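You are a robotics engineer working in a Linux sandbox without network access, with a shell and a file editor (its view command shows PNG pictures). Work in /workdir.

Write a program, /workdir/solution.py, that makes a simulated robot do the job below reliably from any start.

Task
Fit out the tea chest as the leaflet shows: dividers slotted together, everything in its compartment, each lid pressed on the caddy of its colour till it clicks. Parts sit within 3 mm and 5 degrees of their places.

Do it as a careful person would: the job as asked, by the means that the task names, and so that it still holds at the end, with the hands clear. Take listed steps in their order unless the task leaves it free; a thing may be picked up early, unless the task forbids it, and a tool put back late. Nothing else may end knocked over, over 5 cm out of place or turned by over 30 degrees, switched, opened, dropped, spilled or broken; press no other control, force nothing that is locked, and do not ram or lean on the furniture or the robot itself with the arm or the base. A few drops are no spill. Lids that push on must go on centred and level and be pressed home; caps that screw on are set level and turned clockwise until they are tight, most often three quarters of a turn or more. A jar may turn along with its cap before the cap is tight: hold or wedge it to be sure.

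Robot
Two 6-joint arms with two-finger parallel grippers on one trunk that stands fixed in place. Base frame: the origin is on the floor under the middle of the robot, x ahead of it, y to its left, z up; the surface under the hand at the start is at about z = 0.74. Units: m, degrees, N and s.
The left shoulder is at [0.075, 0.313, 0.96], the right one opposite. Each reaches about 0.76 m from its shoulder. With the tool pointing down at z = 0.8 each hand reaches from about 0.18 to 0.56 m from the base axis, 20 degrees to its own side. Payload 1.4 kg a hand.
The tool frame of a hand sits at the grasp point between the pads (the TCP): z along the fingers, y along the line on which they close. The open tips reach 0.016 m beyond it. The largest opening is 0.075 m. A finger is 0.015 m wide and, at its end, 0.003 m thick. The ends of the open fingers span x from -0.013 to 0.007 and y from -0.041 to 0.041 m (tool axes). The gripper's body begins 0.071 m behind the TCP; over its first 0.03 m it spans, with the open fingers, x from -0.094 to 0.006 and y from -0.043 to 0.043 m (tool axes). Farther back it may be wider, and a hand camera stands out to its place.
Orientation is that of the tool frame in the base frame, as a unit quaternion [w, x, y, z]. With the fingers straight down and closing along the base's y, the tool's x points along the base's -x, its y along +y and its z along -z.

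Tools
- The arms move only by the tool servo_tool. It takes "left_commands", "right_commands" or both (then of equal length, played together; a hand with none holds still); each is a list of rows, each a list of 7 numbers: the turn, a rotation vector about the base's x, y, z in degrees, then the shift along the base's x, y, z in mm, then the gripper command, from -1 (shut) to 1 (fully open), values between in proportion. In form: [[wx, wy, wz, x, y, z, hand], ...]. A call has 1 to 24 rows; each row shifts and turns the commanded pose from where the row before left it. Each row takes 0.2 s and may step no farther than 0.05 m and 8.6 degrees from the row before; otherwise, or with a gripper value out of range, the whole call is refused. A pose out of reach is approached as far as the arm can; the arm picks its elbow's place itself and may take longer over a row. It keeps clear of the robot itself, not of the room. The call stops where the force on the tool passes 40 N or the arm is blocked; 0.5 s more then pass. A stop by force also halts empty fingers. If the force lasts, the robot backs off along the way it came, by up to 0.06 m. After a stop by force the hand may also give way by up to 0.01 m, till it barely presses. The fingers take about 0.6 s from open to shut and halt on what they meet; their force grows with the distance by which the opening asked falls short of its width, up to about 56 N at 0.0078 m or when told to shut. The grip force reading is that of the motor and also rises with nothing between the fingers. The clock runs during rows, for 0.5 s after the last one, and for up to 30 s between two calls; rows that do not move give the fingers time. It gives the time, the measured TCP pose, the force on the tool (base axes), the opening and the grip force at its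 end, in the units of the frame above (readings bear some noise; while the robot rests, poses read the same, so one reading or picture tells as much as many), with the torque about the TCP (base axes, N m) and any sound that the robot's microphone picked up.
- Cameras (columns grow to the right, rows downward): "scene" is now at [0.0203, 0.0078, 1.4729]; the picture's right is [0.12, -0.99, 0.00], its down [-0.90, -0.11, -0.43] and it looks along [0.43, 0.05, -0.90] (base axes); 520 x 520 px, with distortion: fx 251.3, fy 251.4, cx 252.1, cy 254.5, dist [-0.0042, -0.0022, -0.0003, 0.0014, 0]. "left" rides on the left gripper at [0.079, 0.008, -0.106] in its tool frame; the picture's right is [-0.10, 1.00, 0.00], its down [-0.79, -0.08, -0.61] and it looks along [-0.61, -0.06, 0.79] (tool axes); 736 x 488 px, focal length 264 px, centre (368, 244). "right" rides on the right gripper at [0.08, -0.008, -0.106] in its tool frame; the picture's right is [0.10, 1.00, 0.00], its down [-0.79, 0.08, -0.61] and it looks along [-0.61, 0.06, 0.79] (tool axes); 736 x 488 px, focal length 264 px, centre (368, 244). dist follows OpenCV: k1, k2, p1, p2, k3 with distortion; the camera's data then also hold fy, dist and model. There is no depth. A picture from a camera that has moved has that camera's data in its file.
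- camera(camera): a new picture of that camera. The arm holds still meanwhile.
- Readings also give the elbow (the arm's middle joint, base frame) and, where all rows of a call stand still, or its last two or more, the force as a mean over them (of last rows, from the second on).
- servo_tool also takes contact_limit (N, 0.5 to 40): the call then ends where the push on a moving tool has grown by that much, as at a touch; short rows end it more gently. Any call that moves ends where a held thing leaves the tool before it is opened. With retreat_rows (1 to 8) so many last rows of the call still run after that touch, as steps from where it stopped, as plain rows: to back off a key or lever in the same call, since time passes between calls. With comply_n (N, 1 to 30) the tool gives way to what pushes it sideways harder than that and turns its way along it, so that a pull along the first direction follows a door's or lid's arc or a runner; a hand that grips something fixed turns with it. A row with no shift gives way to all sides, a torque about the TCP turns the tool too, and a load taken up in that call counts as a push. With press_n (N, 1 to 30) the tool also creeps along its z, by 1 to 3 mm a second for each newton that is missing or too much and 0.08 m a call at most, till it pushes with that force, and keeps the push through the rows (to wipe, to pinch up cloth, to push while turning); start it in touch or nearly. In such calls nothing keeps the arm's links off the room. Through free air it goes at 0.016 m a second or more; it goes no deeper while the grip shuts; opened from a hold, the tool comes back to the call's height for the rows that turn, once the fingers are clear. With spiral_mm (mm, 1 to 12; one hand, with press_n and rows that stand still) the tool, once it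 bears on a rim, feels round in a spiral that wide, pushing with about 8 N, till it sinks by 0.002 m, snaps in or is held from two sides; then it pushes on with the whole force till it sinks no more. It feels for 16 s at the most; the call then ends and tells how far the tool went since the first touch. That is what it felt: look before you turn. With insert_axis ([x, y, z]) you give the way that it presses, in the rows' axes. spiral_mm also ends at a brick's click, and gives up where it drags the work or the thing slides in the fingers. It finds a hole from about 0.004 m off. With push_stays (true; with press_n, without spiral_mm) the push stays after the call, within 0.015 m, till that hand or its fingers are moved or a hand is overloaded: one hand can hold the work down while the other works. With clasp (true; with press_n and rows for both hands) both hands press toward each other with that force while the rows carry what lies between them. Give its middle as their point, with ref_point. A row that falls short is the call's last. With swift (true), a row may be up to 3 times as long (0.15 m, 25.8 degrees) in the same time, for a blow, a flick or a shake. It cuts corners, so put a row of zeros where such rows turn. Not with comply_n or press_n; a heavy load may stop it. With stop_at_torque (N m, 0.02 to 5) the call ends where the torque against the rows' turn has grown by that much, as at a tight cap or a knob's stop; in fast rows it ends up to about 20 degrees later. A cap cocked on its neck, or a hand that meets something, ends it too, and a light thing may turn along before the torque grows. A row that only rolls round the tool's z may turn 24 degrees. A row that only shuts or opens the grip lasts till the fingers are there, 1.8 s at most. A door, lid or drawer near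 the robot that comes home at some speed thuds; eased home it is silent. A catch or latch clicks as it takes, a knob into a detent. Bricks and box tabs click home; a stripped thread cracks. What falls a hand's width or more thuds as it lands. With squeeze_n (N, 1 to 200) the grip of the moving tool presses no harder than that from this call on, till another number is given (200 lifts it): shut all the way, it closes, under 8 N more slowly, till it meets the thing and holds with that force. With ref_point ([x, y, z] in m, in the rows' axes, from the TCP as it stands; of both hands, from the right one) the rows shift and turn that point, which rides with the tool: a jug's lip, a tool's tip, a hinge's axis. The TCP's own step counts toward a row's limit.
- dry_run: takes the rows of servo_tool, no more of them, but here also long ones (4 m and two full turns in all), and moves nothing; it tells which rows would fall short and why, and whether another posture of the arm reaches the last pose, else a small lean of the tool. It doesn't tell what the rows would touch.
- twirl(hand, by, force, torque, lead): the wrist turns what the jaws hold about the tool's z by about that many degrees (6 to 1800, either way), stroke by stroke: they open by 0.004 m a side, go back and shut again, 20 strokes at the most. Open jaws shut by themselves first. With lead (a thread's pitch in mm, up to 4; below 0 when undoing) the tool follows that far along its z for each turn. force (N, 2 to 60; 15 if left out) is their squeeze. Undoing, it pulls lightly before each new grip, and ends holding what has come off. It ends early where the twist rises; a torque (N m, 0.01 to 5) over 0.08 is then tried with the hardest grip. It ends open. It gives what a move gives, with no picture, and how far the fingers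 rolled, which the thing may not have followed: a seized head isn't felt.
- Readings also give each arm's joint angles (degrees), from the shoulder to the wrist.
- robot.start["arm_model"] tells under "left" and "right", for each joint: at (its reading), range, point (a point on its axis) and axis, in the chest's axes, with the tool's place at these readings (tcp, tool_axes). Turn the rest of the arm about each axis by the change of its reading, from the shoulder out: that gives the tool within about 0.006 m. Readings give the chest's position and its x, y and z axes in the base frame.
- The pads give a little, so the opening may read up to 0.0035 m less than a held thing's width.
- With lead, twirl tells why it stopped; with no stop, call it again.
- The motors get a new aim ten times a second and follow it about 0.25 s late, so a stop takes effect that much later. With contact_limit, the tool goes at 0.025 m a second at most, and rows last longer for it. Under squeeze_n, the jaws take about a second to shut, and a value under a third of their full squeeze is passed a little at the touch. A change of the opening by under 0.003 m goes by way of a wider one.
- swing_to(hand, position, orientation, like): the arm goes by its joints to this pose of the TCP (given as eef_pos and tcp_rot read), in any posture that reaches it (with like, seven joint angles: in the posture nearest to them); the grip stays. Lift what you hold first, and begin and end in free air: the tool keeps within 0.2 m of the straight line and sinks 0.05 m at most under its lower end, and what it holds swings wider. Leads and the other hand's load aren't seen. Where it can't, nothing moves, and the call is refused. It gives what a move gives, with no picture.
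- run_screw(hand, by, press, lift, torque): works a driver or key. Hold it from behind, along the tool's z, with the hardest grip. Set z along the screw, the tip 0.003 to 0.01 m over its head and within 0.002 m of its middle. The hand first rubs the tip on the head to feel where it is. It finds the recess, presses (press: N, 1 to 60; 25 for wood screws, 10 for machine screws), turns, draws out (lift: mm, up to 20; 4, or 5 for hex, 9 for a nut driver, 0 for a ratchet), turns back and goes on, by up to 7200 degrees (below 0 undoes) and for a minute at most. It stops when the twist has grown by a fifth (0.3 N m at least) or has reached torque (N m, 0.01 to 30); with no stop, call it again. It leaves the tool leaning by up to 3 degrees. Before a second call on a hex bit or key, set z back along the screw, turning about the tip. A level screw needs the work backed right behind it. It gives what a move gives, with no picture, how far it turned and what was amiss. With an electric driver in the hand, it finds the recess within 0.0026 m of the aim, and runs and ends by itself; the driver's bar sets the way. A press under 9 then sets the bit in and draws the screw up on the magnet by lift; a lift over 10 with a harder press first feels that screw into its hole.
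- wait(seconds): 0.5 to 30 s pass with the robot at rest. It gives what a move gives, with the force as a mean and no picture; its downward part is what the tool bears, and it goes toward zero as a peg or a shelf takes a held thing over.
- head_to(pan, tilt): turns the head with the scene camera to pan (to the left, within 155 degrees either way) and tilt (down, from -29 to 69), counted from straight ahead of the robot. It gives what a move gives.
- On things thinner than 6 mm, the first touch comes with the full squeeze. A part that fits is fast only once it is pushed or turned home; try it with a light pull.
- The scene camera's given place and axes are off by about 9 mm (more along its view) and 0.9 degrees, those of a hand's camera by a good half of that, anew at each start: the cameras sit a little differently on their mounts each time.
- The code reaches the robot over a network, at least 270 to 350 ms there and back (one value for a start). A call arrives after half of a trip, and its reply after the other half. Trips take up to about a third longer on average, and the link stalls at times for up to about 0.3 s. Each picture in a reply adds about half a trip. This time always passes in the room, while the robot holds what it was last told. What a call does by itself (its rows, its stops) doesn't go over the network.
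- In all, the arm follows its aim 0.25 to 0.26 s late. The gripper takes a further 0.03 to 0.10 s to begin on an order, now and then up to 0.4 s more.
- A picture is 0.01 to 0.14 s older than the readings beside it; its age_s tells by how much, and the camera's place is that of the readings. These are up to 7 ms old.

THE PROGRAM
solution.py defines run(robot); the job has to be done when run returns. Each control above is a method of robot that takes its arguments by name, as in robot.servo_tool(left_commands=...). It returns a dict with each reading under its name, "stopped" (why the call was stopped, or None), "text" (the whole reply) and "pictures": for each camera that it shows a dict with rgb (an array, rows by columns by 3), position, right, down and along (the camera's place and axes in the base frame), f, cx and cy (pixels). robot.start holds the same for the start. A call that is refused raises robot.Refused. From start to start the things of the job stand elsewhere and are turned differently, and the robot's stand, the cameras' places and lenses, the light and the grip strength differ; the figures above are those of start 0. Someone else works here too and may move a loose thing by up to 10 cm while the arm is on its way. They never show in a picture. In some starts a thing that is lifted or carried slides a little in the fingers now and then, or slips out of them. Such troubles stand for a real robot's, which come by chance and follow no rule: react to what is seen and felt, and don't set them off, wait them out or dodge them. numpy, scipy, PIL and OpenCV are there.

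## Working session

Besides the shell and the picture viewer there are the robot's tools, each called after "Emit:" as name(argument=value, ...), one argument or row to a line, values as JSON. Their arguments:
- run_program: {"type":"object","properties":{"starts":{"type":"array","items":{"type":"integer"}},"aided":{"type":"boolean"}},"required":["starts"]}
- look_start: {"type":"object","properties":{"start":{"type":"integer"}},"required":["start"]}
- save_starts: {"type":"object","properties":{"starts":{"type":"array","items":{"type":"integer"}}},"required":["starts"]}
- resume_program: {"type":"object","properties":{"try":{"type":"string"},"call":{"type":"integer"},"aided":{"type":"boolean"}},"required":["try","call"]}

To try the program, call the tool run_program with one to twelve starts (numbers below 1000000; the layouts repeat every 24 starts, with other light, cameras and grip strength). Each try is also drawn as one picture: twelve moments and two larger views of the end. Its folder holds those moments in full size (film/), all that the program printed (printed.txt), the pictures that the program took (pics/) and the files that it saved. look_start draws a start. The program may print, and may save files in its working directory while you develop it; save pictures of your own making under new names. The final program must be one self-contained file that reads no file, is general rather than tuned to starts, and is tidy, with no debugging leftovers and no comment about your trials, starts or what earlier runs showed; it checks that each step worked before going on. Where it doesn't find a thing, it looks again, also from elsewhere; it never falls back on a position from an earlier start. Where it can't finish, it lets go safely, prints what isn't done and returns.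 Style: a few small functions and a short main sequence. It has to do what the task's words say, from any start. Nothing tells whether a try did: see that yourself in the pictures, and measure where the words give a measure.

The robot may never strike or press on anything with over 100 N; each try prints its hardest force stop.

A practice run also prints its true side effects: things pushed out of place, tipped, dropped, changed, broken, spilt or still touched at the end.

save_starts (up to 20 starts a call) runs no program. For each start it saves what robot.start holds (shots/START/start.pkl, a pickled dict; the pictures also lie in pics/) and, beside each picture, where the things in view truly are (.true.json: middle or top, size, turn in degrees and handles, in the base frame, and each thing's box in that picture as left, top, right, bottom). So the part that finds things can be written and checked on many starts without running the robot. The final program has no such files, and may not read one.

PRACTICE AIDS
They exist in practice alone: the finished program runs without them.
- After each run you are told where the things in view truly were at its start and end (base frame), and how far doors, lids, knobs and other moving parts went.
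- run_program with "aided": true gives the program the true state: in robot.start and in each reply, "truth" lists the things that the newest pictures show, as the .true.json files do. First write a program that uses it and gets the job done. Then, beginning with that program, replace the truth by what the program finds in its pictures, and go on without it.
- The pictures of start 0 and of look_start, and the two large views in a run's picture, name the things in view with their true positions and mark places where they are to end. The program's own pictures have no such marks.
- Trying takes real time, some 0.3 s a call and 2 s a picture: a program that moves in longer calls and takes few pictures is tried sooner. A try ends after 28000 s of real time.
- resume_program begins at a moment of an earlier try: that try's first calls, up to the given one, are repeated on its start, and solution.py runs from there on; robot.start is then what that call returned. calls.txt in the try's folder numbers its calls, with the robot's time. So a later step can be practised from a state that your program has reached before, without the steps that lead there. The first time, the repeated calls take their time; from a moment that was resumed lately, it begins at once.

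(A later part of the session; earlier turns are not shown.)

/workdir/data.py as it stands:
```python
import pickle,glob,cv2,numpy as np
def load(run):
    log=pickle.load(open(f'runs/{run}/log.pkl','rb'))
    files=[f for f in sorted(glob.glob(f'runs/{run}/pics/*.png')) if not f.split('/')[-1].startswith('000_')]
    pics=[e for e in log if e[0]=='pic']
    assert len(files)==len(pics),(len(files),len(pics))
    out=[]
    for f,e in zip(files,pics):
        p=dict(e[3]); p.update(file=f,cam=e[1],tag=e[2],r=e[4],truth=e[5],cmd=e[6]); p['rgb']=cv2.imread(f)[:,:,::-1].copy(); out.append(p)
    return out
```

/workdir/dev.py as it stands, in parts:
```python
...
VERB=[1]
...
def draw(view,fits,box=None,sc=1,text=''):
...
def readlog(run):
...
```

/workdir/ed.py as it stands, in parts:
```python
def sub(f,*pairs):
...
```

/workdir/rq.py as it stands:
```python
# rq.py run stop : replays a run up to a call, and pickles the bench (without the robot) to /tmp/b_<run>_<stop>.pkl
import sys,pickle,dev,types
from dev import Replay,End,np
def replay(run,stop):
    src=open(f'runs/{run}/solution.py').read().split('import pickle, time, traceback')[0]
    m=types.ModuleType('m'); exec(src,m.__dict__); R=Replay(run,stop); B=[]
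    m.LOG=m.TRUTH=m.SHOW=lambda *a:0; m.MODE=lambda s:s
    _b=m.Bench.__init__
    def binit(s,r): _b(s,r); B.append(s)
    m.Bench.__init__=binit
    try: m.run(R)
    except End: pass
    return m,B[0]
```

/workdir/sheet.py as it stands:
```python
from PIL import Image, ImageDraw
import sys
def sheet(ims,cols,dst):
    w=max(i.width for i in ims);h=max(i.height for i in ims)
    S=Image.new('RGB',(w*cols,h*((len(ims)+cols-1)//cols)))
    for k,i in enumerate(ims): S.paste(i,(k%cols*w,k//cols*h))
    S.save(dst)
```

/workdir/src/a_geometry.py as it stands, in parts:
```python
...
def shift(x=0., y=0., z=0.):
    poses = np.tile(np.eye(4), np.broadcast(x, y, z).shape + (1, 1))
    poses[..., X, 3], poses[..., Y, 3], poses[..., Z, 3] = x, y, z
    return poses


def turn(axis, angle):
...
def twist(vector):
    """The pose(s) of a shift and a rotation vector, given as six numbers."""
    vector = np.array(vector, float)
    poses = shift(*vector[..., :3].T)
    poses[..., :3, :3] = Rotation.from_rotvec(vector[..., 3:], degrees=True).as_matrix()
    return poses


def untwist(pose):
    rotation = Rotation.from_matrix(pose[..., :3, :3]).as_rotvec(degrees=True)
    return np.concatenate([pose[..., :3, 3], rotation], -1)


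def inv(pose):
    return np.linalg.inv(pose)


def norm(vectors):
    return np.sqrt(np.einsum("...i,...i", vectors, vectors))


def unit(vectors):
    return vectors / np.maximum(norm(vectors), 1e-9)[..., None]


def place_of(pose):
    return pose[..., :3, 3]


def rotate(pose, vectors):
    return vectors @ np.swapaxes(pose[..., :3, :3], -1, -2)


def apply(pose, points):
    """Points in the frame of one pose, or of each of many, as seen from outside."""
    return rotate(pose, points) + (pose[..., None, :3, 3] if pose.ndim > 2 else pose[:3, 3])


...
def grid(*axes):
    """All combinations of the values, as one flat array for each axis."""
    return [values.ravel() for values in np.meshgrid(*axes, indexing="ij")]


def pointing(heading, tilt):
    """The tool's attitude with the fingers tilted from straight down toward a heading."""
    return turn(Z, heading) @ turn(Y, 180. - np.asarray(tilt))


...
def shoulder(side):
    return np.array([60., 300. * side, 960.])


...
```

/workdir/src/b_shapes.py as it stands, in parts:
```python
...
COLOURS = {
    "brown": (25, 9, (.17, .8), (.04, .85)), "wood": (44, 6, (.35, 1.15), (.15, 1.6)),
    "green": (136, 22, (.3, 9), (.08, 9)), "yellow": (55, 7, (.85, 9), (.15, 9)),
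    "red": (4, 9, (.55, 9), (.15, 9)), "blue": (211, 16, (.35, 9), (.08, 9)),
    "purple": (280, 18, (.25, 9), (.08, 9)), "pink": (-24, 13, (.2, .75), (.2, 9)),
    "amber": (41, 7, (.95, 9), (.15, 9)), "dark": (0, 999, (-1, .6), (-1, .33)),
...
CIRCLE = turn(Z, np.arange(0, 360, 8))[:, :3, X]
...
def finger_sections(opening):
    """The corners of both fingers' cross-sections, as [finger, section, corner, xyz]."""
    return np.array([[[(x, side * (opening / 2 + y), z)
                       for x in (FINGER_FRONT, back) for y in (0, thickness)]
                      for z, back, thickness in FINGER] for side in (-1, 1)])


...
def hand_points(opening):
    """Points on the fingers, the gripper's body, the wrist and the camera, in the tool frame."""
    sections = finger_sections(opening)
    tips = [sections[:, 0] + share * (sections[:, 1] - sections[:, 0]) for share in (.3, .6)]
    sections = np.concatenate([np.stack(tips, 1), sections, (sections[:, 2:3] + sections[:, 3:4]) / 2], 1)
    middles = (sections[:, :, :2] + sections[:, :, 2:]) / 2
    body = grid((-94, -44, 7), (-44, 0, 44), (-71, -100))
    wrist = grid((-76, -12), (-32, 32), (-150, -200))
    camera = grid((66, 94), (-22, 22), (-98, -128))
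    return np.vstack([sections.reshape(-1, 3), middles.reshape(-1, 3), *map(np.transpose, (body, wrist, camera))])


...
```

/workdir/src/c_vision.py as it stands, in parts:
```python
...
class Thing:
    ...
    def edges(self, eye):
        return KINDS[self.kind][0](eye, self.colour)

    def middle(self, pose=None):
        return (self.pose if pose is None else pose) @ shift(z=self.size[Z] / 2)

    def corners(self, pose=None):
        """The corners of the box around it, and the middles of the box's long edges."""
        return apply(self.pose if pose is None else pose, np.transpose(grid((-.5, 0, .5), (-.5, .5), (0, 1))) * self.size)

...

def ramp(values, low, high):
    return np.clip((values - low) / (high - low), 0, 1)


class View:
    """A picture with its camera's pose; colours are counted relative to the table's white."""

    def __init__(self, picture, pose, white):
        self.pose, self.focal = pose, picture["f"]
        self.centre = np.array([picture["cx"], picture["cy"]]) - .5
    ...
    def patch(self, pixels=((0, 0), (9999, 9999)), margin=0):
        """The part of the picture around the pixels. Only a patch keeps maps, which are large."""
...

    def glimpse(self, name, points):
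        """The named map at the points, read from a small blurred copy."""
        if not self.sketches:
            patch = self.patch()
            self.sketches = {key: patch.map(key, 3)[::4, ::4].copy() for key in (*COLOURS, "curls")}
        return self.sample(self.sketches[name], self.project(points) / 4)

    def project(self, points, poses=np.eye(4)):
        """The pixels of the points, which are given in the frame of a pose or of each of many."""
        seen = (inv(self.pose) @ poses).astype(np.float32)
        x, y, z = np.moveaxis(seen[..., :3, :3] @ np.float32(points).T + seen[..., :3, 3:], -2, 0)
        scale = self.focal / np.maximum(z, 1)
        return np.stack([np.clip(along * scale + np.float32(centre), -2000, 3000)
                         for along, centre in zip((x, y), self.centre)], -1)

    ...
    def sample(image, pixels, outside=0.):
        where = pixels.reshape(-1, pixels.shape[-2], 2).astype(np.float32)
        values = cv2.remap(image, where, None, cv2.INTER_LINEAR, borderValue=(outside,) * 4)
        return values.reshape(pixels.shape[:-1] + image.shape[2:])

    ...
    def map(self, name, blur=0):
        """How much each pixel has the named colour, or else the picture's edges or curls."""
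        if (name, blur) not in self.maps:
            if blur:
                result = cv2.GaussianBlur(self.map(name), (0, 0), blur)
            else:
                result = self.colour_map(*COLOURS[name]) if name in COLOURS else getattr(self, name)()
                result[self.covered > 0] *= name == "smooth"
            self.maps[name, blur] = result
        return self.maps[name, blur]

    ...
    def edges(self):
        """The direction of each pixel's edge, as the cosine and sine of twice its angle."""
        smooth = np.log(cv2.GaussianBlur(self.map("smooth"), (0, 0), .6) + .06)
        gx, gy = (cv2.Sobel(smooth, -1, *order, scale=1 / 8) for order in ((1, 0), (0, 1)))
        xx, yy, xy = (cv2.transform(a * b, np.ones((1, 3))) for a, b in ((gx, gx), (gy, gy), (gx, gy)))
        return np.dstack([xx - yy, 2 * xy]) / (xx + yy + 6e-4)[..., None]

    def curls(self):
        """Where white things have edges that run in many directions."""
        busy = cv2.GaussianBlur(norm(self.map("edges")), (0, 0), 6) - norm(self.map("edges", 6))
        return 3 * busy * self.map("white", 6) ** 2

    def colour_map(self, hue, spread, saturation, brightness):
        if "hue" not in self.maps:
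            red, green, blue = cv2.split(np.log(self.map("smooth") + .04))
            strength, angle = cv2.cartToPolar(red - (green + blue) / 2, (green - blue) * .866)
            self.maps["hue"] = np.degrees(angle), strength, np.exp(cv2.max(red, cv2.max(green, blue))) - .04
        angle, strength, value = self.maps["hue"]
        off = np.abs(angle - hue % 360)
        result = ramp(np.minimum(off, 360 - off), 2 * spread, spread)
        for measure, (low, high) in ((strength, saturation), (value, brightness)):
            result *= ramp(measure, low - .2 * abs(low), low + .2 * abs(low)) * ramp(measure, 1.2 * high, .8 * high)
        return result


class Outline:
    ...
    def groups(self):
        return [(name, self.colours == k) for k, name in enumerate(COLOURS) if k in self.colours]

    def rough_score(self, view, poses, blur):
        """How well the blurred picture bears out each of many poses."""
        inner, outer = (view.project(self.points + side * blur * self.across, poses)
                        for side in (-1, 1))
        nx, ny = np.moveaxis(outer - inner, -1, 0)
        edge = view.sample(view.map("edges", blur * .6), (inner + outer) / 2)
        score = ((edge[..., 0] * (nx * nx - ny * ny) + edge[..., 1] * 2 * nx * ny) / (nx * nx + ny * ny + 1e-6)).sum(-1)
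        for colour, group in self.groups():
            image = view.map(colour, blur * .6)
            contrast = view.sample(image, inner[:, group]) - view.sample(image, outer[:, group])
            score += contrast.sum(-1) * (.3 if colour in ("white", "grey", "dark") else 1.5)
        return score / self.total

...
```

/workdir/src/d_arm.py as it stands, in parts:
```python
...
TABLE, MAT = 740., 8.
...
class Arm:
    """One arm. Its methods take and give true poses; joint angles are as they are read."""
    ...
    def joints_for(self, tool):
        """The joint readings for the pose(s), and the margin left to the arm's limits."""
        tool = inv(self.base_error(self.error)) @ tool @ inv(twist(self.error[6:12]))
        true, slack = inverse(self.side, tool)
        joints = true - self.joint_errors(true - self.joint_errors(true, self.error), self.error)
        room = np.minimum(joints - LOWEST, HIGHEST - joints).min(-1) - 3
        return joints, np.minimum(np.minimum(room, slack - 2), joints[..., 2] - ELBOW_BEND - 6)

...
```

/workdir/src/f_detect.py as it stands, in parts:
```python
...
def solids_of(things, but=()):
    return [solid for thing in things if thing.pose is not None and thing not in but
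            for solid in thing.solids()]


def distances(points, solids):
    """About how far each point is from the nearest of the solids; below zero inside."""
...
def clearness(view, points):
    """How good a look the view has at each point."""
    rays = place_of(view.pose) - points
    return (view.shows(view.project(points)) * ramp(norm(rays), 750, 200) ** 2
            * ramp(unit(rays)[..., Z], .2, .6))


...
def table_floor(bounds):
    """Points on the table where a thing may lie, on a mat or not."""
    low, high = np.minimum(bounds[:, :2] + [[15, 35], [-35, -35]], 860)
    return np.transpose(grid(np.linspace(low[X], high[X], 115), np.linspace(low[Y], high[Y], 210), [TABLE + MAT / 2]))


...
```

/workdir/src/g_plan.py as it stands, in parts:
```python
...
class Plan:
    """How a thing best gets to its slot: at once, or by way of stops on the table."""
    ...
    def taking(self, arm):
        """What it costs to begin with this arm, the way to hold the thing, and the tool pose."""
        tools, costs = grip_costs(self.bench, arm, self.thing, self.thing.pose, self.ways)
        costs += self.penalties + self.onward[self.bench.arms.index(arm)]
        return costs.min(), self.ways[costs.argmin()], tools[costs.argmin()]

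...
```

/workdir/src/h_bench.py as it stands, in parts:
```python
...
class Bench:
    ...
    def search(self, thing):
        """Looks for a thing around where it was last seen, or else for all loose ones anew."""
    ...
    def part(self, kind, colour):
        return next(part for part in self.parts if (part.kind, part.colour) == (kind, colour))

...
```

```bash
cd /workdir; cat > tv.py <<'E'
from dev import *
VERB[0]=0
def spots_of(votes,spots):
    votes=votes.copy(); best=[]
    while votes.max() > .02 and len(best) < 60:
        best.append(spots[np.argmax(votes)]); votes[norm((spots - best[-1]) * [1, 1, 2]) < 30] = 0
    return np.array(best)
for f in sys.argv[1:]:
    chest,views,T,bounds=pickle.load(open(f,'rb')); floors=table_floor(bounds); spots=floors+[0,0,35]
    W=[place_of(t.middle()) for t in T if str(t)=='white jar']; others=[t for t in T if str(t)!='white jar']
    S=solids_of(others+[chest]); out=[]
    w=np.array([clearness(v,spots) for v in views]); a=np.array([v.glimpse('curls',spots) for v in views])
    up=np.array([v.glimpse('curls',spots+[0,0,70]) for v in views]); 
    free=distances(spots,S)>11
    m=[]
    for v in views:
        mask=np.ones(v.sketches['curls'].shape,np.float32)
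        for t in others+[chest]:
            if (apply(inv(v.pose),t.corners())[:,2]>10).all(): cv2.fillConvexPoly(mask,cv2.convexHull(np.round(v.project(t.corners())/4).astype(np.int32)),0)
        m.append(v.sample(mask,v.project(spots)/4))
    m=np.array(m)
    for name,vote,ww in (('old',a,w),('up',a-.7*up,w),('mask',a,w*m),('zero',a*m,w),('both',(a-.7*up),w*m),('min',a**.5,w)):
        B=spots_of((ww*vote).sum(0)/(ww.sum(0)+.15),spots); B=B[distances(B,S)>11]
        ranks=[]
        for p in W:
            d=norm((B-p)[:,:2])<24; ranks.append(int(np.argmax(d)) if d.any() else 99)
        out.append(f'{name} {ranks}')
    print(f[8:-4],*out,flush=True)
E
ls /tmp/sv_*.pkl | xargs -P2 -n14 timeout 500 python3 tv.py
```

```text
012_start22 old [0, 2] up [0, 2] mask [0, 2] zero [0, 2] both [0, 2] min [0, 2]
008_start25 old [0, 2] up [1, 2] mask [0, 3] zero [0, 2] both [2, 3] min [0, 2]
008_start29 old [5, 1] up [2, 5] mask [6, 1] zero [4, 1] both [2, 5] min [2, 0]
012_start5 old [2, 0] up [1, 0] mask [3, 1] zero [2, 0] both [2, 1] min [1, 0]
008_start32 old [0, 1] up [0, 1] mask [0, 1] zero [0, 1] both [0, 1] min [0, 1]
012_start6 old [1, 0] up [1, 0] mask [1, 0] zero [1, 0] both [1, 0] min [1, 0]
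012_start8 old [0, 1] up [0, 2] mask [0, 1] zero [0, 1] both [0, 2] min [0, 1]
008_start39 old [1, 0] up [1, 0] mask [1, 0] zero [1, 0] both [1, 0] min [1, 0]
019_start35 old [0, 8] up [0, 7] mask [0, 6] zero [0, 4] both [0, 4] min [0, 9]
019_start36 old [7, 0] up [44, 0] mask [8, 0] zero [6, 0] both [42, 0] min [6, 0]
019_start37 old [1, 24] up [1, 0] mask [1, 28] zero [1, 20] both [1, 0] min [1, 26]
019_start48 old [1, 2] up [0, 2] mask [1, 2] zero [1, 2] both [0, 2] min [2, 1]
019_start49 old [3, 0] up [1, 0] mask [3, 0] zero [3, 0] both [1, 0] min [1, 0]
019_start51 old [39, 0] up [99, 0] mask [42, 0] zero [38, 0] both [99, 0] min [38, 0]
019_start53 old [10, 0] up [6, 0] mask [8, 0] zero [5, 0] both [4, 0] min [14, 0]
019_start74 old [0, 1] up [2, 0] mask [0, 1] zero [0, 1] both [2, 0] min [0, 1]
019_start76 old [10, 0] up [37, 0] mask [2, 0] zero [7, 0] both [36, 1] min [10, 1]
019_start82 old [1, 0] up [1, 0] mask [1, 0] zero [1, 0] both [1, 0] min [1, 0]
008_start41 old [0, 2] up [0, 4] mask [0, 2] zero [0, 2] both [0, 3] min [0, 1]
008_start43 old [1, 0] up [0, 1] mask [1, 0] zero [1, 0] both [0, 1] min [0, 1]
009_start0 old [3, 0] up [1, 0] mask [3, 0] zero [3, 0] both [1, 0] min [4, 0]
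009_start2 old [0, 1] up [0, 1] mask [0, 1] zero [0, 1] both [0, 1] min [0, 2]
009_start5 old [1, 0] up [1, 0] mask [2, 0] zero [1, 0] both [2, 0] min [1, 0]
009_start6 old [0, 1] up [1, 0] mask [0, 1] zero [0, 1] both [1, 0] min [0, 1]
012_start0 old [2, 0] up [1, 0] mask [2, 0] zero [2, 0] both [1, 0] min [2, 0]
012_start1 old [4, 5] up [1, 0] mask [4, 5] zero [4, 5] both [1, 0] min [5, 6]
012_start13 old [1, 0] up [1, 0] mask [1, 0] zero [1, 0] both [1, 0] min [1, 0]
012_start2 old [0, 1] up [1, 0] mask [0, 2] zero [0, 1] both [1, 0] min [0, 1]
```

```bash
cd /workdir; grep -h -A1 "\] bounds" runs/019_*/out.txt | grep missing; cat > tw.py <<'E'
from dev import *
VERB[0]=0; ims=[]
for f,k in (('019_start35',1),('019_start36',0),('019_start37',1),('019_start51',0),('019_start53',0),('019_start76',0)):
    chest,views,T,bounds=pickle.load(open(f'/tmp/sv_{f}.pkl','rb'))
    t=[t for t in T if str(t)=='white jar'][k]; p=place_of(t.middle())[None]+[8,0,5]
    w=np.array([clearness(v,p)[0] for v in views]); print(f,p,place_of(chest.pose),np.sort(w)[::-1][:6],[round(float(views[i].glimpse('curls',p)[0]),2) for i in np.argsort(-w)[:6]])
    for i in np.argsort(-w)[:4]:
        v=views[i]; c=np.clip(v.project(p)[0].astype(int),45,[736-45,488-45]); box=(c[0]-45,c[1]-45,c[0]+45,c[1]+45)
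        ims.append(draw(v,[],box,2,f[4:]))
        cu=v.patch().map('curls',3)[box[1]:box[3],box[0]:box[2]]
        ims.append(Image.fromarray(cv2.resize(np.clip(cu*400,0,255).astype('u1'),None,fx=2,fy=2)).convert('RGB'))
sheet(ims,8,'v/a.png')
E
timeout 300 python3 tw.py
```

```text
 [ 482.  598. 1000.]] missing []
 [ 474.  598. 1000.]] missing []
 [ 486.  602. 1000.]] missing []
 [ 486.  598. 1000.]] missing []
 [ 482.  594. 1000.]] missing []
 [ 482.  598. 1000.]] missing []
 [ 478.  602. 1000.]] missing []
 [ 482.  594. 1000.]] missing []
 [ 486.  598. 1000.]] missing []
 [ 482.  598. 1000.]] missing []
019_start35 [[444. 561. 774.]] [510.75  31.52 740.  ] [0.74 0.6  0.01 0.   0.   0.  ] [0.34, 1.03, 1.12, 0.0, 0.0, 0.0]
019_start36 [[521. 225. 782.]] [526.19 -73.7  740.  ] [0.86 0.85 0.82 0.72 0.67 0.54] [0.05, 0.58, 0.36, 0.3, 0.06, 1.04]
019_start37 [[388. 442. 774.]] [521.9  -71.94 740.  ] [0.7  0.53 0.   0.   0.   0.  ] [0.18, 0.93, 1.15, 0.0, 0.0, 0.0]
019_start51 [[538. 432. 782.]] [511.97  33.06 740.  ] [0.95 0.77 0.66 0.63 0.12 0.1 ] [0.16, 0.3, 0.32, 0.95, 1.12, 0.9]
019_start53 [[633. 489. 782.]] [503.27 131.63 740.  ] [0.79 0.73 0.65 0.52 0.45 0.39] [0.58, 0.05, 0.13, 0.41, 0.65, 0.23]
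019_start76 [[622. 352. 782.]] [507.94 -70.27 740.  ] [0.77 0.61 0.59 0.55 0.53 0.43] [0.6, 0.59, 0.44, 0.61, 0.07, 0.62]
```

View /workdir/v/a.png

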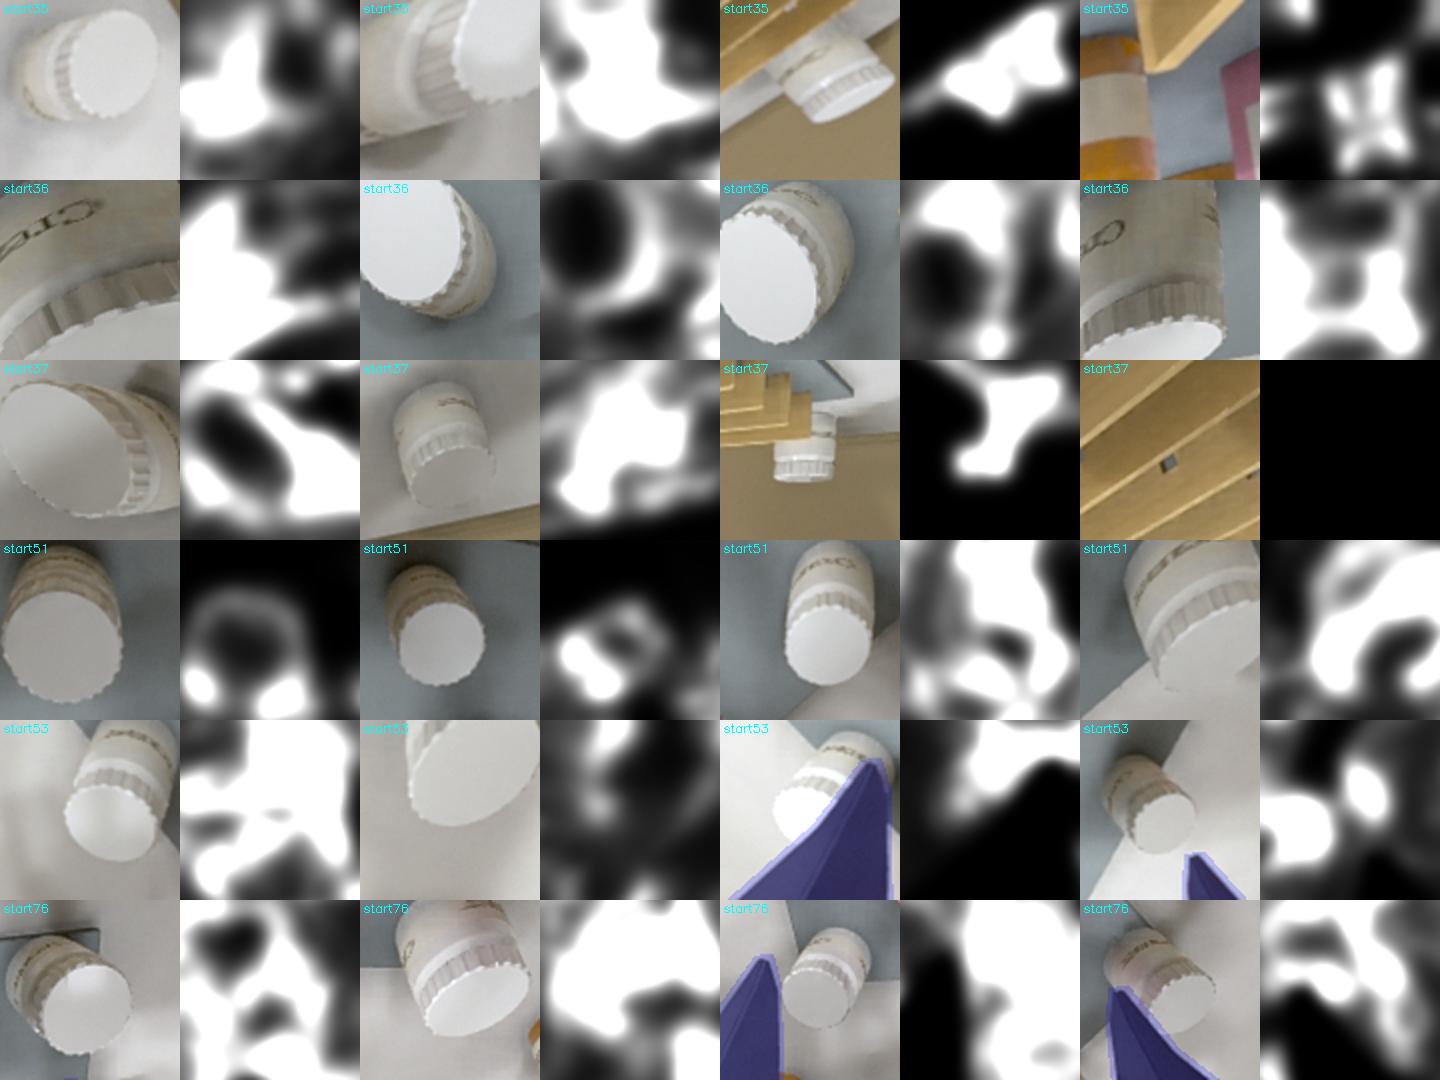

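```bash
cd /workdir; cat > tv.py <<'E'
from dev import *
VERB[0]=0
def spots_of(votes,spots):
    votes=votes.copy(); best=[]
    while votes.max() > .01 and len(best) < 60:
        best.append(spots[np.argmax(votes)]); votes[norm((spots - best[-1]) * [1, 1, 2]) < 30] = 0
    return np.array(best)
R={}
for f in sorted(glob.glob('/tmp/sv_*.pkl'))[int(sys.argv[1])::2]:
    chest,views,T,bounds=pickle.load(open(f,'rb')); floors=table_floor(bounds); spots=floors+[0,0,35]
    W=[place_of(t.middle())+[7,0,0] for t in T if str(t)=='white jar']; others=[t for t in T if str(t)!='white jar']
    S=solids_of(others+[chest]); out=[]
    w=np.array([clearness(v,spots) for v in views])
    def g(name,dz,dr=0,da=0):
        r=[]
        for v in views:
            u=unit((place_of(v.pose)-spots)*[1,1,0]); r.append(v.glimpse(name,spots+[0,0,dz]+u*dr+u[:,[1,0,2]]*[-da,da,0]))
        return np.array(r)
    a=g('curls',0); wall=g('curls',-5,21); wall2=g('curls',8,21); top=g('curls',23); wt=g('white',23); far=g('curls',23,-40)
    mean=lambda x:(w*x).sum(0)/(w.sum(0)+.15)
    wl=(wall+wall2)/2
    V={'old':mean(a),'wall':mean(wall),'wl':mean(wl),'wlw':mean(wl*wt),'wlwt':mean(wl*wt*(1-top).clip(0,1)),'sq':mean(np.sqrt(wl.clip(0)*wt*(1-.6*top).clip(0,1))),
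       'far':mean(wl*wt-.5*far),'sqfar':mean(np.sqrt(wl.clip(0)*wt*(1-far).clip(0,1))),'all':mean(np.sqrt(wl.clip(0)*wt*(1-.5*far-.5*top).clip(0,1))),
       'prod':mean(wl)*mean(wt)**2*(1-mean(top)).clip(0,1)*(1-mean(far)).clip(0,1)}
    for name,vote in V.items():
        B=spots_of(vote,spots); B=B[distances(B,S)>11]
        for p in W:
            d=norm((B-p)[:,:2]); k=int(np.argmax(d<24)) if (d<24).any() else 99
            R.setdefault(name,[]).append((k,d[k] if k<99 else 24))
pickle.dump(R,open(f'/tmp/tv{sys.argv[1]}.pkl','wb'))
E
for k in 0 1; do timeout 550 python3 tv.py $k & done; wait; python3 - <<'E'
import pickle,numpy as np
A,B=[pickle.load(open(f'/tmp/tv{k}.pkl','rb')) for k in (0,1)]
for n in A:
    r=np.array(A[n]+B[n]); print(n,np.sort(r[:,0])[::-1][:12].astype(int),'dist',np.round(np.percentile(r[:,1],[50,90]),1))
E
```

```text
old [39 36 10 10  8  8  7  5  4  3  3  3] dist [15.2 22. ]
wall [99 99 13 12 11 11 10  9  8  7  7  7] dist [16.4 22.1]
wl [99 99 40 10  9  7  7  5  5  4  4  4] dist [12.7 19.4]
wlw [99 99 30 11  8  6  5  4  4  4  4  4] dist [12.2 18.5]
wlwt [99 24 20 15 11 11  9  7  7  6  6  6] dist [ 7.6 16. ]
sq [32  9  7  6  6  6  5  5  5  4  3  3] dist [ 9.2 17.3]
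far [99 22  8  6  6  6  5  4  3  3  3  2] dist [11.3 19.1]
sqfar [99 27  7  7  6  5  5  5  4  4  3  3] dist [12.1 20.5]
all [29 11 10 10  9  7  6  5  5  4  4  4] dist [ 8.4 17.8]
prod [14 12 10 10  9  8  7  7  7  7  6  5] dist [ 7.6 18.7]
```

```bash
cd /workdir; cat > tv.py <<'E'
from dev import *
VERB[0]=0
def spots_of(votes,spots):
    votes=votes.copy(); best=[]
    while votes.max() > .002 and len(best) < 60:
        best.append(spots[np.argmax(votes)]); votes[norm((spots - best[-1]) * [1, 1, 2]) < 30] = 0
    return np.array(best)
R={}
for f in sorted(glob.glob('/tmp/sv_*.pkl'))[int(sys.argv[1])::2]:
    chest,views,T,bounds=pickle.load(open(f,'rb')); floors=table_floor(bounds); spots=floors+[0,0,35]
    W=[place_of(t.middle())+[7,0,0] for t in T if str(t)=='white jar']; others=[t for t in T if str(t)!='white jar']
    S=solids_of(others+[chest]); out=[]
    w=np.array([clearness(v,spots) for v in views])
    for v in views:
        p=v.patch(); v.glimpse('white',spots[:3]); v.sketches['edges']=p.map('edges',3)[::4,::4].copy()
        v.sketches['busy']=cv2.GaussianBlur(norm(p.map('edges')),(0,0),3)[::4,::4].copy()
    def g(name,dz,dr=0,da=0):
        r=[]
        for v in views:
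            u=unit((place_of(v.pose)-spots)*[1,1,0]); r.append(v.glimpse(name,spots+[0,0,dz]+u*dr+u[:,[1,0,2]]*[-da,da,0]))
        return np.array(r)
    ring=[]
    for v in views:
        P=spots[:,None]+CIRCLE[::5]*20+[0,0,21]; px=v.project(P.reshape(-1,3)).reshape(len(spots),-1,2)
        t=np.roll(px,1,1)-np.roll(px,-1,1); e=v.sample(v.sketches['edges'],px/4); ny,nx=t[...,0],-t[...,1]
        ring.append(((e[...,0]*(nx*nx-ny*ny)+e[...,1]*2*nx*ny)/(nx*nx+ny*ny+1e-6)).mean(1))
    ring=np.array(ring)
    a=g('curls',0); wall=g('curls',-5,21); wall2=g('curls',8,21); top=g('busy',23); wt=g('white',23); bw=g('busy',12,21)
    mean=lambda x:(w*x).sum(0)/(w.sum(0)+.15)
    wl=(wall+wall2)/2
    V={'old':mean(a),'ring':mean(ring),'ringw':mean(ring*wt),'ringwt':mean(ring*wt*(1-top)),'ringw2':mean(ring).clip(0)*mean(wt*(1-top))**2,'ring+':mean(ring*wt*(1-top))+.15*mean(a),
       'busy':mean(wt*(1-top)*bw),'busy2':mean(wt*(1-top))**2*mean(bw),'busy3':mean(wt*(bw-top)),'rb':mean(wt*(bw-top+2*ring))}
    for name,vote in V.items():
        B=spots_of(vote,spots); B=B[distances(B,S)>11]
        for p in W:
            d=norm((B-p)[:,:2]); k=int(np.argmax(d<24)) if (d<24).any() else 99
            R.setdefault(name,[]).append((k,d[k] if k<99 else 24))
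pickle.dump(R,open(f'/tmp/tv{sys.argv[1]}.pkl','wb'))
E
cat > tv2.py <<'E'
import pickle,numpy as np
A,B=[pickle.load(open(f'/tmp/tv{k}.pkl','rb')) for k in (0,1)]
for n in A:
    r=np.array(A[n]+B[n]); print(n,np.sort(r[:,0])[::-1][:12].astype(int),'dist',np.round(np.percentile(r[:,1],[50,90]),1))
E
for k in 0 1; do timeout 550 python3 tv.py $k & done; wait; python3 tv2.py
```

```text
old [39 36 10 10  8  8  7  5  4  3  3  3] dist [15.2 22. ]
ring [99 99 99 99 32 18 15 14 12 12 11 11] dist [ 9.9 18.5]
ringw [99 99 99 99  4  4  3  3  2  2  2  2] dist [ 9.6 18.5]
ringwt [99 99 99 20  7  5  4  3  3  2  2  2] dist [ 9.9 17.4]
ringw2 [99 99 99 46 23 10  5  5  4  4  3  3] dist [10.6 17.5]
ring+ [2 2 2 1 1 1 1 1 1 1 1 1] dist [11.4 17.4]
busy [36 29 22 20 18 18 16 15 14 13 12 12] dist [ 9.6 17.8]
busy2 [99 99 38 33 31 22 22 15 15 14 13 12] dist [10.  18.9]
busy3 [37 31 25 22 21 18 17 16 16 15 14 13] dist [10.4 18.2]
rb [40 24 11  7  7  7  6  6  4  3  3  2] dist [ 9.5 16.9]
```

```bash
cd /workdir; python3 - <<'E'
s=open('tv.py').read()
a=s.index("    V={"); b=s.index("    for name,vote")
s=s[:a]+"""    V={'ring+':mean(ring*wt*(1-top))+.15*mean(a)}
    for k in (.1,.15,.25,.4): V['rw%s'%k]=mean(ring*wt+k*a)
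    for k in (.15,.3): V['r%s'%k]=mean(ring+k*a)
    for k in (.15,.3): V['rc%s'%k]=mean(ring.clip(0)*wt+k*a)
"""+s[b:]
open('tv.py','w').write(s)
E
for k in 0 1; do timeout 550 python3 tv.py $k & done; wait; python3 tv2.py
```

```text
ring+ [2 2 2 1 1 1 1 1 1 1 1 1] dist [11.4 17.4]
rw0.1 [99  6  3  3  2  2  2  1  1  1  1  1] dist [10.3 17.2]
rw0.15 [99  3  3  2  2  2  1  1  1  1  1  1] dist [10.8 18.2]
rw0.25 [15  6  4  2  2  2  1  1  1  1  1  1] dist [11.4 19.3]
rw0.4 [6 4 3 2 2 2 2 2 1 1 1 1] dist [11.4 19.5]
r0.15 [99 11  9  6  5  5  5  4  4  3  3  3] dist [10.6 18.2]
r0.3 [20  9  4  2  2  2  2  2  2  1  1  1] dist [11.5 17.3]
rc0.15 [99  5  3  2  2  1  1  1  1  1  1  1] dist [10.8 18.2]
rc0.3 [5 4 2 2 2 2 2 2 1 1 1 1] dist [11.4 17.3]
```

```bash
cd /workdir; cat > tt.py <<'E'
from rq import *
m,b=replay('019_start49',303)
np.set_printoptions(precision=1,suppress=True,linewidth=200)
slot=[s for s in b.slots if (s.kind,s.colour)==('caddy','yellow')][0]; th=b.part('caddy','yellow')
if th.pose is None:
    import re
    l=[l for l in open('runs/019_start49/out.txt') if 'search yellow' in l][2]; print(l); th.pose=m.twist(np.array(l.split('caddy [')[1].strip(']\n').split(),float))
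for x in b.parts: print(x,None if x.pose is None else m.untwist(x.middle()))
def cost(): 
    p=m.Plan(b,th,slot); return [p.taking(a)[0] for a in b.arms]
print('all',cost())
for x in b.parts:
    if x is not th and x.pose is not None and not x.stowed and m.norm(m.place_of(x.pose)-m.place_of(th.pose))<220:
        P,x.pose=x.pose,None; print('without',x,cost()); x.pose=P
E
timeout 550 python3 tt.py 2>&1 | tail -40
```

```text
Setback: the yellow caddy has slipped out.
Setback: the yellow caddy has slipped out.
Setback: the yellow caddy is out of reach.
Setback: the right hand cannot get at the yellow caddy.
Setback: the yellow caddy is out of reach.
Setback: the yellow caddy is out of reach.
[291 p104 t585] search yellow caddy [ 547.2  -451.46  775.11   19.17  118.07  111.03]

wood long divider [504.3 -66.8 765.1   0.3   0.2 -89.7]
wood short divider [504.   17.2 765.6   0.3  -0.    0.3]
wood short divider [504.5 -94.8 765.    0.3  -0.    0.3]
wood short divider [ 504.7 -150.8  764.6    0.3   -0.     0.3]
wood short divider [504.2 -38.8 765.3   0.3  -0.    0.3]
green caddy [534.   48.3 776.8   0.3  -0.1  43.8]
yellow caddy [ 558.2 -423.6  773.6   19.2  118.1  111. ]
red caddy [ 711.1 -533.5  768.4    0.1    0.5    9.5]
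blue caddy [ 596.3 -459.2  775.     0.3    0.4    0.6]
purple caddy [ 517.7 -339.8  777.3    0.3    0.7   -8.6]
green lid [ 416.8 -522.9  751.4   13.8    2.2  -15.9]
yellow lid [ 364.3 -339.5  753.9   -0.     0.1  -17.2]
red lid [ 346.9 -169.7  746.8   -0.1    0.   -15.6]
blue lid [ 304.7 -478.   751.5   -1.8  -12.4   14.9]
purple lid [ 438.3 -385.6  753.9    0.     0.1    7. ]
pink carton [379.5 462.4 767.1  -0.3   0.6  30.4]
amber jar [645.7 443.5 767.2  -0.1   0.3  12.7]
white jar [480.5 431.1 766.5   0.3   0.1  10.9]
white jar [293.4 243.5 767.7   0.1   0.2   6. ]
amber jar [696.5 339.4 758.2  61.2  78.1  72.9]
all [np.float64(inf), np.float64(21.79148513350883)]
without red caddy [np.float64(inf), np.float64(21.79148513350883)]
without blue caddy [np.float64(inf), np.float64(17.909523828296265)]
without purple caddy [np.float64(inf), np.float64(13.815824024641925)]
without green lid [np.float64(inf), np.float64(21.79148513350883)]
without yellow lid [np.float64(inf), np.float64(21.79148513350883)]
without purple lid [np.float64(inf), np.float64(21.79148513350883)]
```

```bash
cd /workdir; grep -n "green lid\|lid" runs/019_start76/out.txt | grep "examine\|search\|take\|gripped\|SETB" | cut -c1-170 | head -30; cat > tx.py <<'E'
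from dev import *
run='019_start76'; L=readlog(run); txt=open(f'runs/{run}/out.txt').read()
class R: start=L[0][2]
arm=Arm(R,'right',-1); arm.error=np.array(re.search(r'error right \[([^\]]*)\]',txt).group(1).split(),float)
P=hand_points(75); sec=finger_sections(75); S=shoulder(-1)
for roll in (0,60,75,90,105,-60,-75,-90,-105):
  for yaw in (-40,-30,-20,0,20,30,40):
    best=(0,)
    for tilt in range(40,85,2):
        A=pointing(yaw,tilt)@turn(Z,roll); pts=rotate(A,P); tips=rotate(A,sec[:,0].reshape(-1,3)); tip=tips[np.argmin(tips[:,2])]
        back=P[:,2]<-30
        if (pts[back,2]-tip[2]).min()<10: continue
        r=np.arange(650,800.); T=shift(S[0]+r-tip[0],S[1]-tip[1],TABLE+4-tip[2])@A
        ok=arm.joints_for(T)[1]>1
        if ok.any(): best=max(best,(int(r[ok].max()),tilt))
    print('roll',roll,'yaw',yaw,best,end=' | ')
  print()
E
timeout 200 python3 tx.py
```

```text
82:[56 p25 t128] examine green lid False [ 764.14 -385.21  753.6 ] 0.87 [ 774.84 -395.5   746.76   -0.04   -0.03    2.75]
83:[56 p25 t128] examine yellow lid False [ 345.38 -175.09  753.6 ] 0.60 [ 318.64 -175.43  746.74    0.29   -0.07   -3.7 ]
84:[56 p25 t128] examine yellow lid False [ 330.24 -148.15  753.6 ] 0.59 [ 318.77 -175.17  746.83    0.28   -0.03  -20.85]
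85:[56 p25 t128] examine yellow lid False [698.55 476.8  753.6 ] 0 
86:[56 p25 t128] examine yellow lid False [ 456.37 -444.47  753.6 ] 0 
87:[56 p25 t128] examine yellow lid False [860.    94.29 753.6 ] 0 
88:[56 p25 t128] examine yellow lid False [643.05 245.14 753.6 ] 0 
89:[56 p25 t128] examine yellow lid False [ 860.   -158.93  753.6 ] 0 
90:[56 p25 t128] examine red lid False [370.6  -67.34 753.6 ] 0.76 [357.63 -76.05 747.45   0.12   0.1    1.6 ]
91:[56 p25 t128] examine blue lid False [ 461.42 -589.93  753.6 ] 0.87 [ 459.97 -605.78  748.47    0.22   -0.07   -2.33]
92:[56 p25 t128] examine purple lid False [ 511.87 -519.9   753.6 ] 0.90 [ 506.55 -528.17  752.23   11.51   -0.43   -0.15]
100:[56 p25 t128] examine yellow lid False [ 299.97 -164.32  753.6 ] 0.60 [ 319.23 -173.89  747.33    0.42   -0.06   -8.86]
105:[56 p25 t128] examine yellow lid False [ 496.74 -460.63  753.6 ] 0 
106:[56 p25 t128] examine yellow lid False [ 441.24 -417.53  753.6 ] 0 
555:[335 p116 t599] take green lid right 60.86 tilt 54.57 55.00 at [ 772.42 -396.09  737.21    0.07    0.42    2.27]
563:[343 p117 t610] gripped green lid 0.10 [-1.93 -0.24 -2.72  0.1   0.63 -0.08]
564:[344 p117 t611] SETBACK the green lid was missed
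580:[358 p122 t644] examine green lid False [ 784.32 -401.37  753.6 ] 0.91 [ 801.67 -396.42  746.3    -0.23    0.06    4.15]
581:[358 p122 t644] search green lid [ 801.66 -396.45  738.3    -0.23    0.06    4.15]
583:[358 p122 t644] SETBACK the green lid is out of reach
596:[369 p127 t668] examine green lid False [ 779.27 -395.98  753.6 ] 0.89 [ 800.56 -397.24  744.27   -0.1     0.14  -21.55]
597:[369 p127 t668] search green lid [ 800.54 -397.25  736.27   -0.1     0.14  -21.55]
599:[369 p127 t668] SETBACK the green lid is out of reach
610:[378 p131 t692] examine green lid False [ 784.32 -390.59  753.6 ] 0.92 [ 801.67 -394.47  748.19   -0.07   -0.03  -13.43]
611:[378 p131 t692] search green lid [ 801.67 -394.48  740.19   -0.07   -0.03  -13.43]
613:[378 p131 t692] SETBACK the green lid is out of reach
626:[389 p136 t716] examine green lid False [ 779.27 -401.37  753.6 ] 0.89 [ 800.96 -396.97  746.03    0.02    0.22    1.57]
627:[389 p136 t716] search green lid [ 800.93 -396.97  738.04    0.02    0.22    1.57]
629:[389 p136 t716] SETBACK the green lid is out of reach
640:[398 p140 t739] examine green lid False [ 784.32 -401.37  753.6 ] 0.91 [ 802.52 -395.69  746.74   -0.11    0.16   -2.82]
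roll 0 yaw -40 (0,) | roll 0 yaw -30 (0,) | roll 0 yaw -20 (659, 48) | roll 0 yaw 0 (684, 48) | roll 0 yaw 20 (691, 48) | roll 0 yaw 30 (686, 48) | roll 0 yaw 40 (676, 48) | 
roll 60 yaw -40 (704, 64) | roll 60 yaw -30 (720, 64) | roll 60 yaw -20 (729, 64) | roll 60 yaw 0 (730, 64) | roll 60 yaw 20 (709, 64) | roll 60 yaw 30 (690, 64) | roll 60 yaw 40 (667, 64) | 
roll 75 yaw -40 (713, 62) | roll 75 yaw -30 (726, 62) | roll 75 yaw -20 (733, 62) | roll 75 yaw 0 (727, 62) | roll 75 yaw 20 (700, 62) | roll 75 yaw 30 (678, 62) | roll 75 yaw 40 (652, 62) | 
roll 90 yaw -40 (0,) | roll 90 yaw -30 (737, 62) | roll 90 yaw -20 (741, 62) | roll 90 yaw 0 (731, 62) | roll 90 yaw 20 (697, 62) | roll 90 yaw 30 (673, 62) | roll 90 yaw 40 (0,) | 
roll 105 yaw -40 (0,) | roll 105 yaw -30 (0,) | roll 105 yaw -20 (0,) | roll 105 yaw 0 (704, 50) | roll 105 yaw 20 (672, 50) | roll 105 yaw 30 (0,) | roll 105 yaw 40 (0,) | 
roll -60 yaw -40 (667, 64) | roll -60 yaw -30 (690, 64) | roll -60 yaw -20 (709, 64) | roll -60 yaw 0 (730, 64) | roll -60 yaw 20 (729, 64) | roll -60 yaw 30 (720, 64) | roll -60 yaw 40 (705, 64) | 
roll -75 yaw -40 (652, 62) | roll -75 yaw -30 (678, 62) | roll -75 yaw -20 (700, 62) | roll -75 yaw 0 (727, 62) | roll -75 yaw 20 (733, 62) | roll -75 yaw 30 (726, 62) | roll -75 yaw 40 (713, 62) | 
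roll -90 yaw -40 (0,) | roll -90 yaw -30 (673, 62) | roll -90 yaw -20 (697, 62) | roll -90 yaw 0 (731, 62) | roll -90 yaw 20 (741, 62) | roll -90 yaw 30 (737, 62) | roll -90 yaw 40 (0,) | 
roll -105 yaw -40 (0,) | roll -105 yaw -30 (0,) | roll -105 yaw -20 (672, 50) | roll -105 yaw 0 (704, 50) | roll -105 yaw 20 (0,) | roll -105 yaw 30 (0,) | roll -105 yaw 40 (0,) | 
```

```bash
cd /workdir; cp -r src old/src_019; cat ed.py; python3 - <<'E'
from ed import sub
sub('src/b_shapes.py',
'''    camera = grid((66, 94), (-22, 22), (-98, -128))
    return np.vstack([sections.reshape(-1, 3), middles.reshape(-1, 3), *map(np.transpose, (body, wrist, camera))])''',
'''    camera = grid([66], (-22, 22), (-98, -128)), grid([94], (-22, 0, 22), (-98, -113, -128))
    return np.vstack([sections.reshape(-1, 3), middles.reshape(-1, 3), *map(np.transpose, (body, wrist, *camera))])''')
sub('src/c_vision.py',
'''def ramp(values, low, high):
    return np.clip((values - low) / (high - low), 0, 1)
''',
'''def ramp(values, low, high):
    return np.clip((values - low) / (high - low), 0, 1)


def alignment(edges, normals):
    """How well samples of an edge map run across the normals, from -1 to 1."""
    x, y = np.moveaxis(normals, -1, 0)
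    return (edges[..., 0] * (x * x - y * y) + edges[..., 1] * 2 * x * y) / (x * x + y * y + 1e-6)
''',
'''    def glimpse(self, name, points):
        """The named map at the points, read from a small blurred copy."""
        if not self.sketches:
            patch = self.patch()
            self.sketches = {key: patch.map(key, 3)[::4, ::4].copy() for key in (*COLOURS, "curls")}
        return self.sample(self.sketches[name], self.project(points) / 4)
''',
'''    def sketch(self, name):
        """A small blurred copy of the named map."""
        if not self.sketches:
            patch = self.patch()
            self.sketches = {key: patch.map(key, 3)[::4, ::4].copy() for key in (*COLOURS, "edges", "curls", "blank")}
        return self.sketches[name]

    def glimpse(self, name, points):
        return self.sample(self.sketch(name), self.project(points) / 4)

    def white_discs(self, middles, radius):
        """How much each of the points looks like the middle of a level white disc."""
        rims = self.project(CIRCLE[::5] * radius, shift(*middles.T))
        normals = (np.roll(rims, 1, 1) - np.roll(rims, -1, 1))[..., ::-1] * np.float32([1, -1])
        return alignment(self.sample(self.sketch("edges"), rims / 4), normals).mean(1) * self.glimpse("blank", middles)
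''',
'''or else the picture's edges or curls."""''','''or else the picture's edges, curls or blanks."""''',
'''    def colour_map(self''','''    def blank(self):
        """Where white things have no edges."""
        return self.map("white") * (1 - norm(self.map("edges")))

    def colour_map(self''',
('''        nx, ny = np.moveaxis(outer - inner, -1, 0)''','''        for colour, group in self.groups():
            image'''),
'''        score = alignment(view.sample(view.map("edges", blur * .6), (inner + outer) / 2), outer - inner).sum(-1)
''')
E
grep -n "def rough_score" -A 14 src/c_vision.py; grep -n "def cast" -B1 -A8 src/c_vision.py; grep -n "\.cast(" src/*.py
```

```text
def sub(f,*pairs):
    s=open(f).read()
    for a,b in zip(pairs[::2],pairs[1::2]):
        if isinstance(a,tuple):
            i=s.index(a[0]); j=s.index(a[1],i) if a[1] else len(s); s=s[:i]+b+s[j:]
        else:
            assert s.count(a)==1,(f,a,s.count(a)); s=s.replace(a,b)
    open(f,'w').write(s)
213:    def rough_score(self, view, poses, blur):
214-        """How well the blurred picture bears out each of many poses."""
215-        inner, outer = (view.project(self.points + side * blur * self.across, poses)
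216-                        for side in (-1, 1))
217-        score = alignment(view.sample(view.map("edges", blur * .6), (inner + outer) / 2), outer - inner).sum(-1)
218-        for colour, group in self.groups():
219-            image = view.map(colour, blur * .6)
220-            contrast = view.sample(image, inner[:, group]) - view.sample(image, outer[:, group])
221-            score += contrast.sum(-1) * (.3 if colour in ("white", "grey", "dark") else 1.5)
222-        return score / self.total
223-
224-    def match(self, view, pose, reach):
225-        """Looks across each sample for an edge. Gives its normal, offset, weight and colour."""
226-        pixels = view.project(self.points, pose)
227-        normals = unit(view.project(self.points + self.across, pose) - pixels)
116-
117:    def cast(self, pixels, height):
118-        """Where the rays through the pixels meet a level plane."""
119-        flat = (np.asarray(pixels) - self.centre) / self.focal
120-        rays = rotate(self.pose, np.concatenate([flat, np.ones_like(flat[..., :1])], -1))
121-        run = (height - self.pose[Z, 3]) / np.minimum(rays[..., 2:], -1e-3)
122-        return place_of(self.pose) + rays * run
123-
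124-    @staticmethod
125-    def sample(image, pixels, outside=0.):
```

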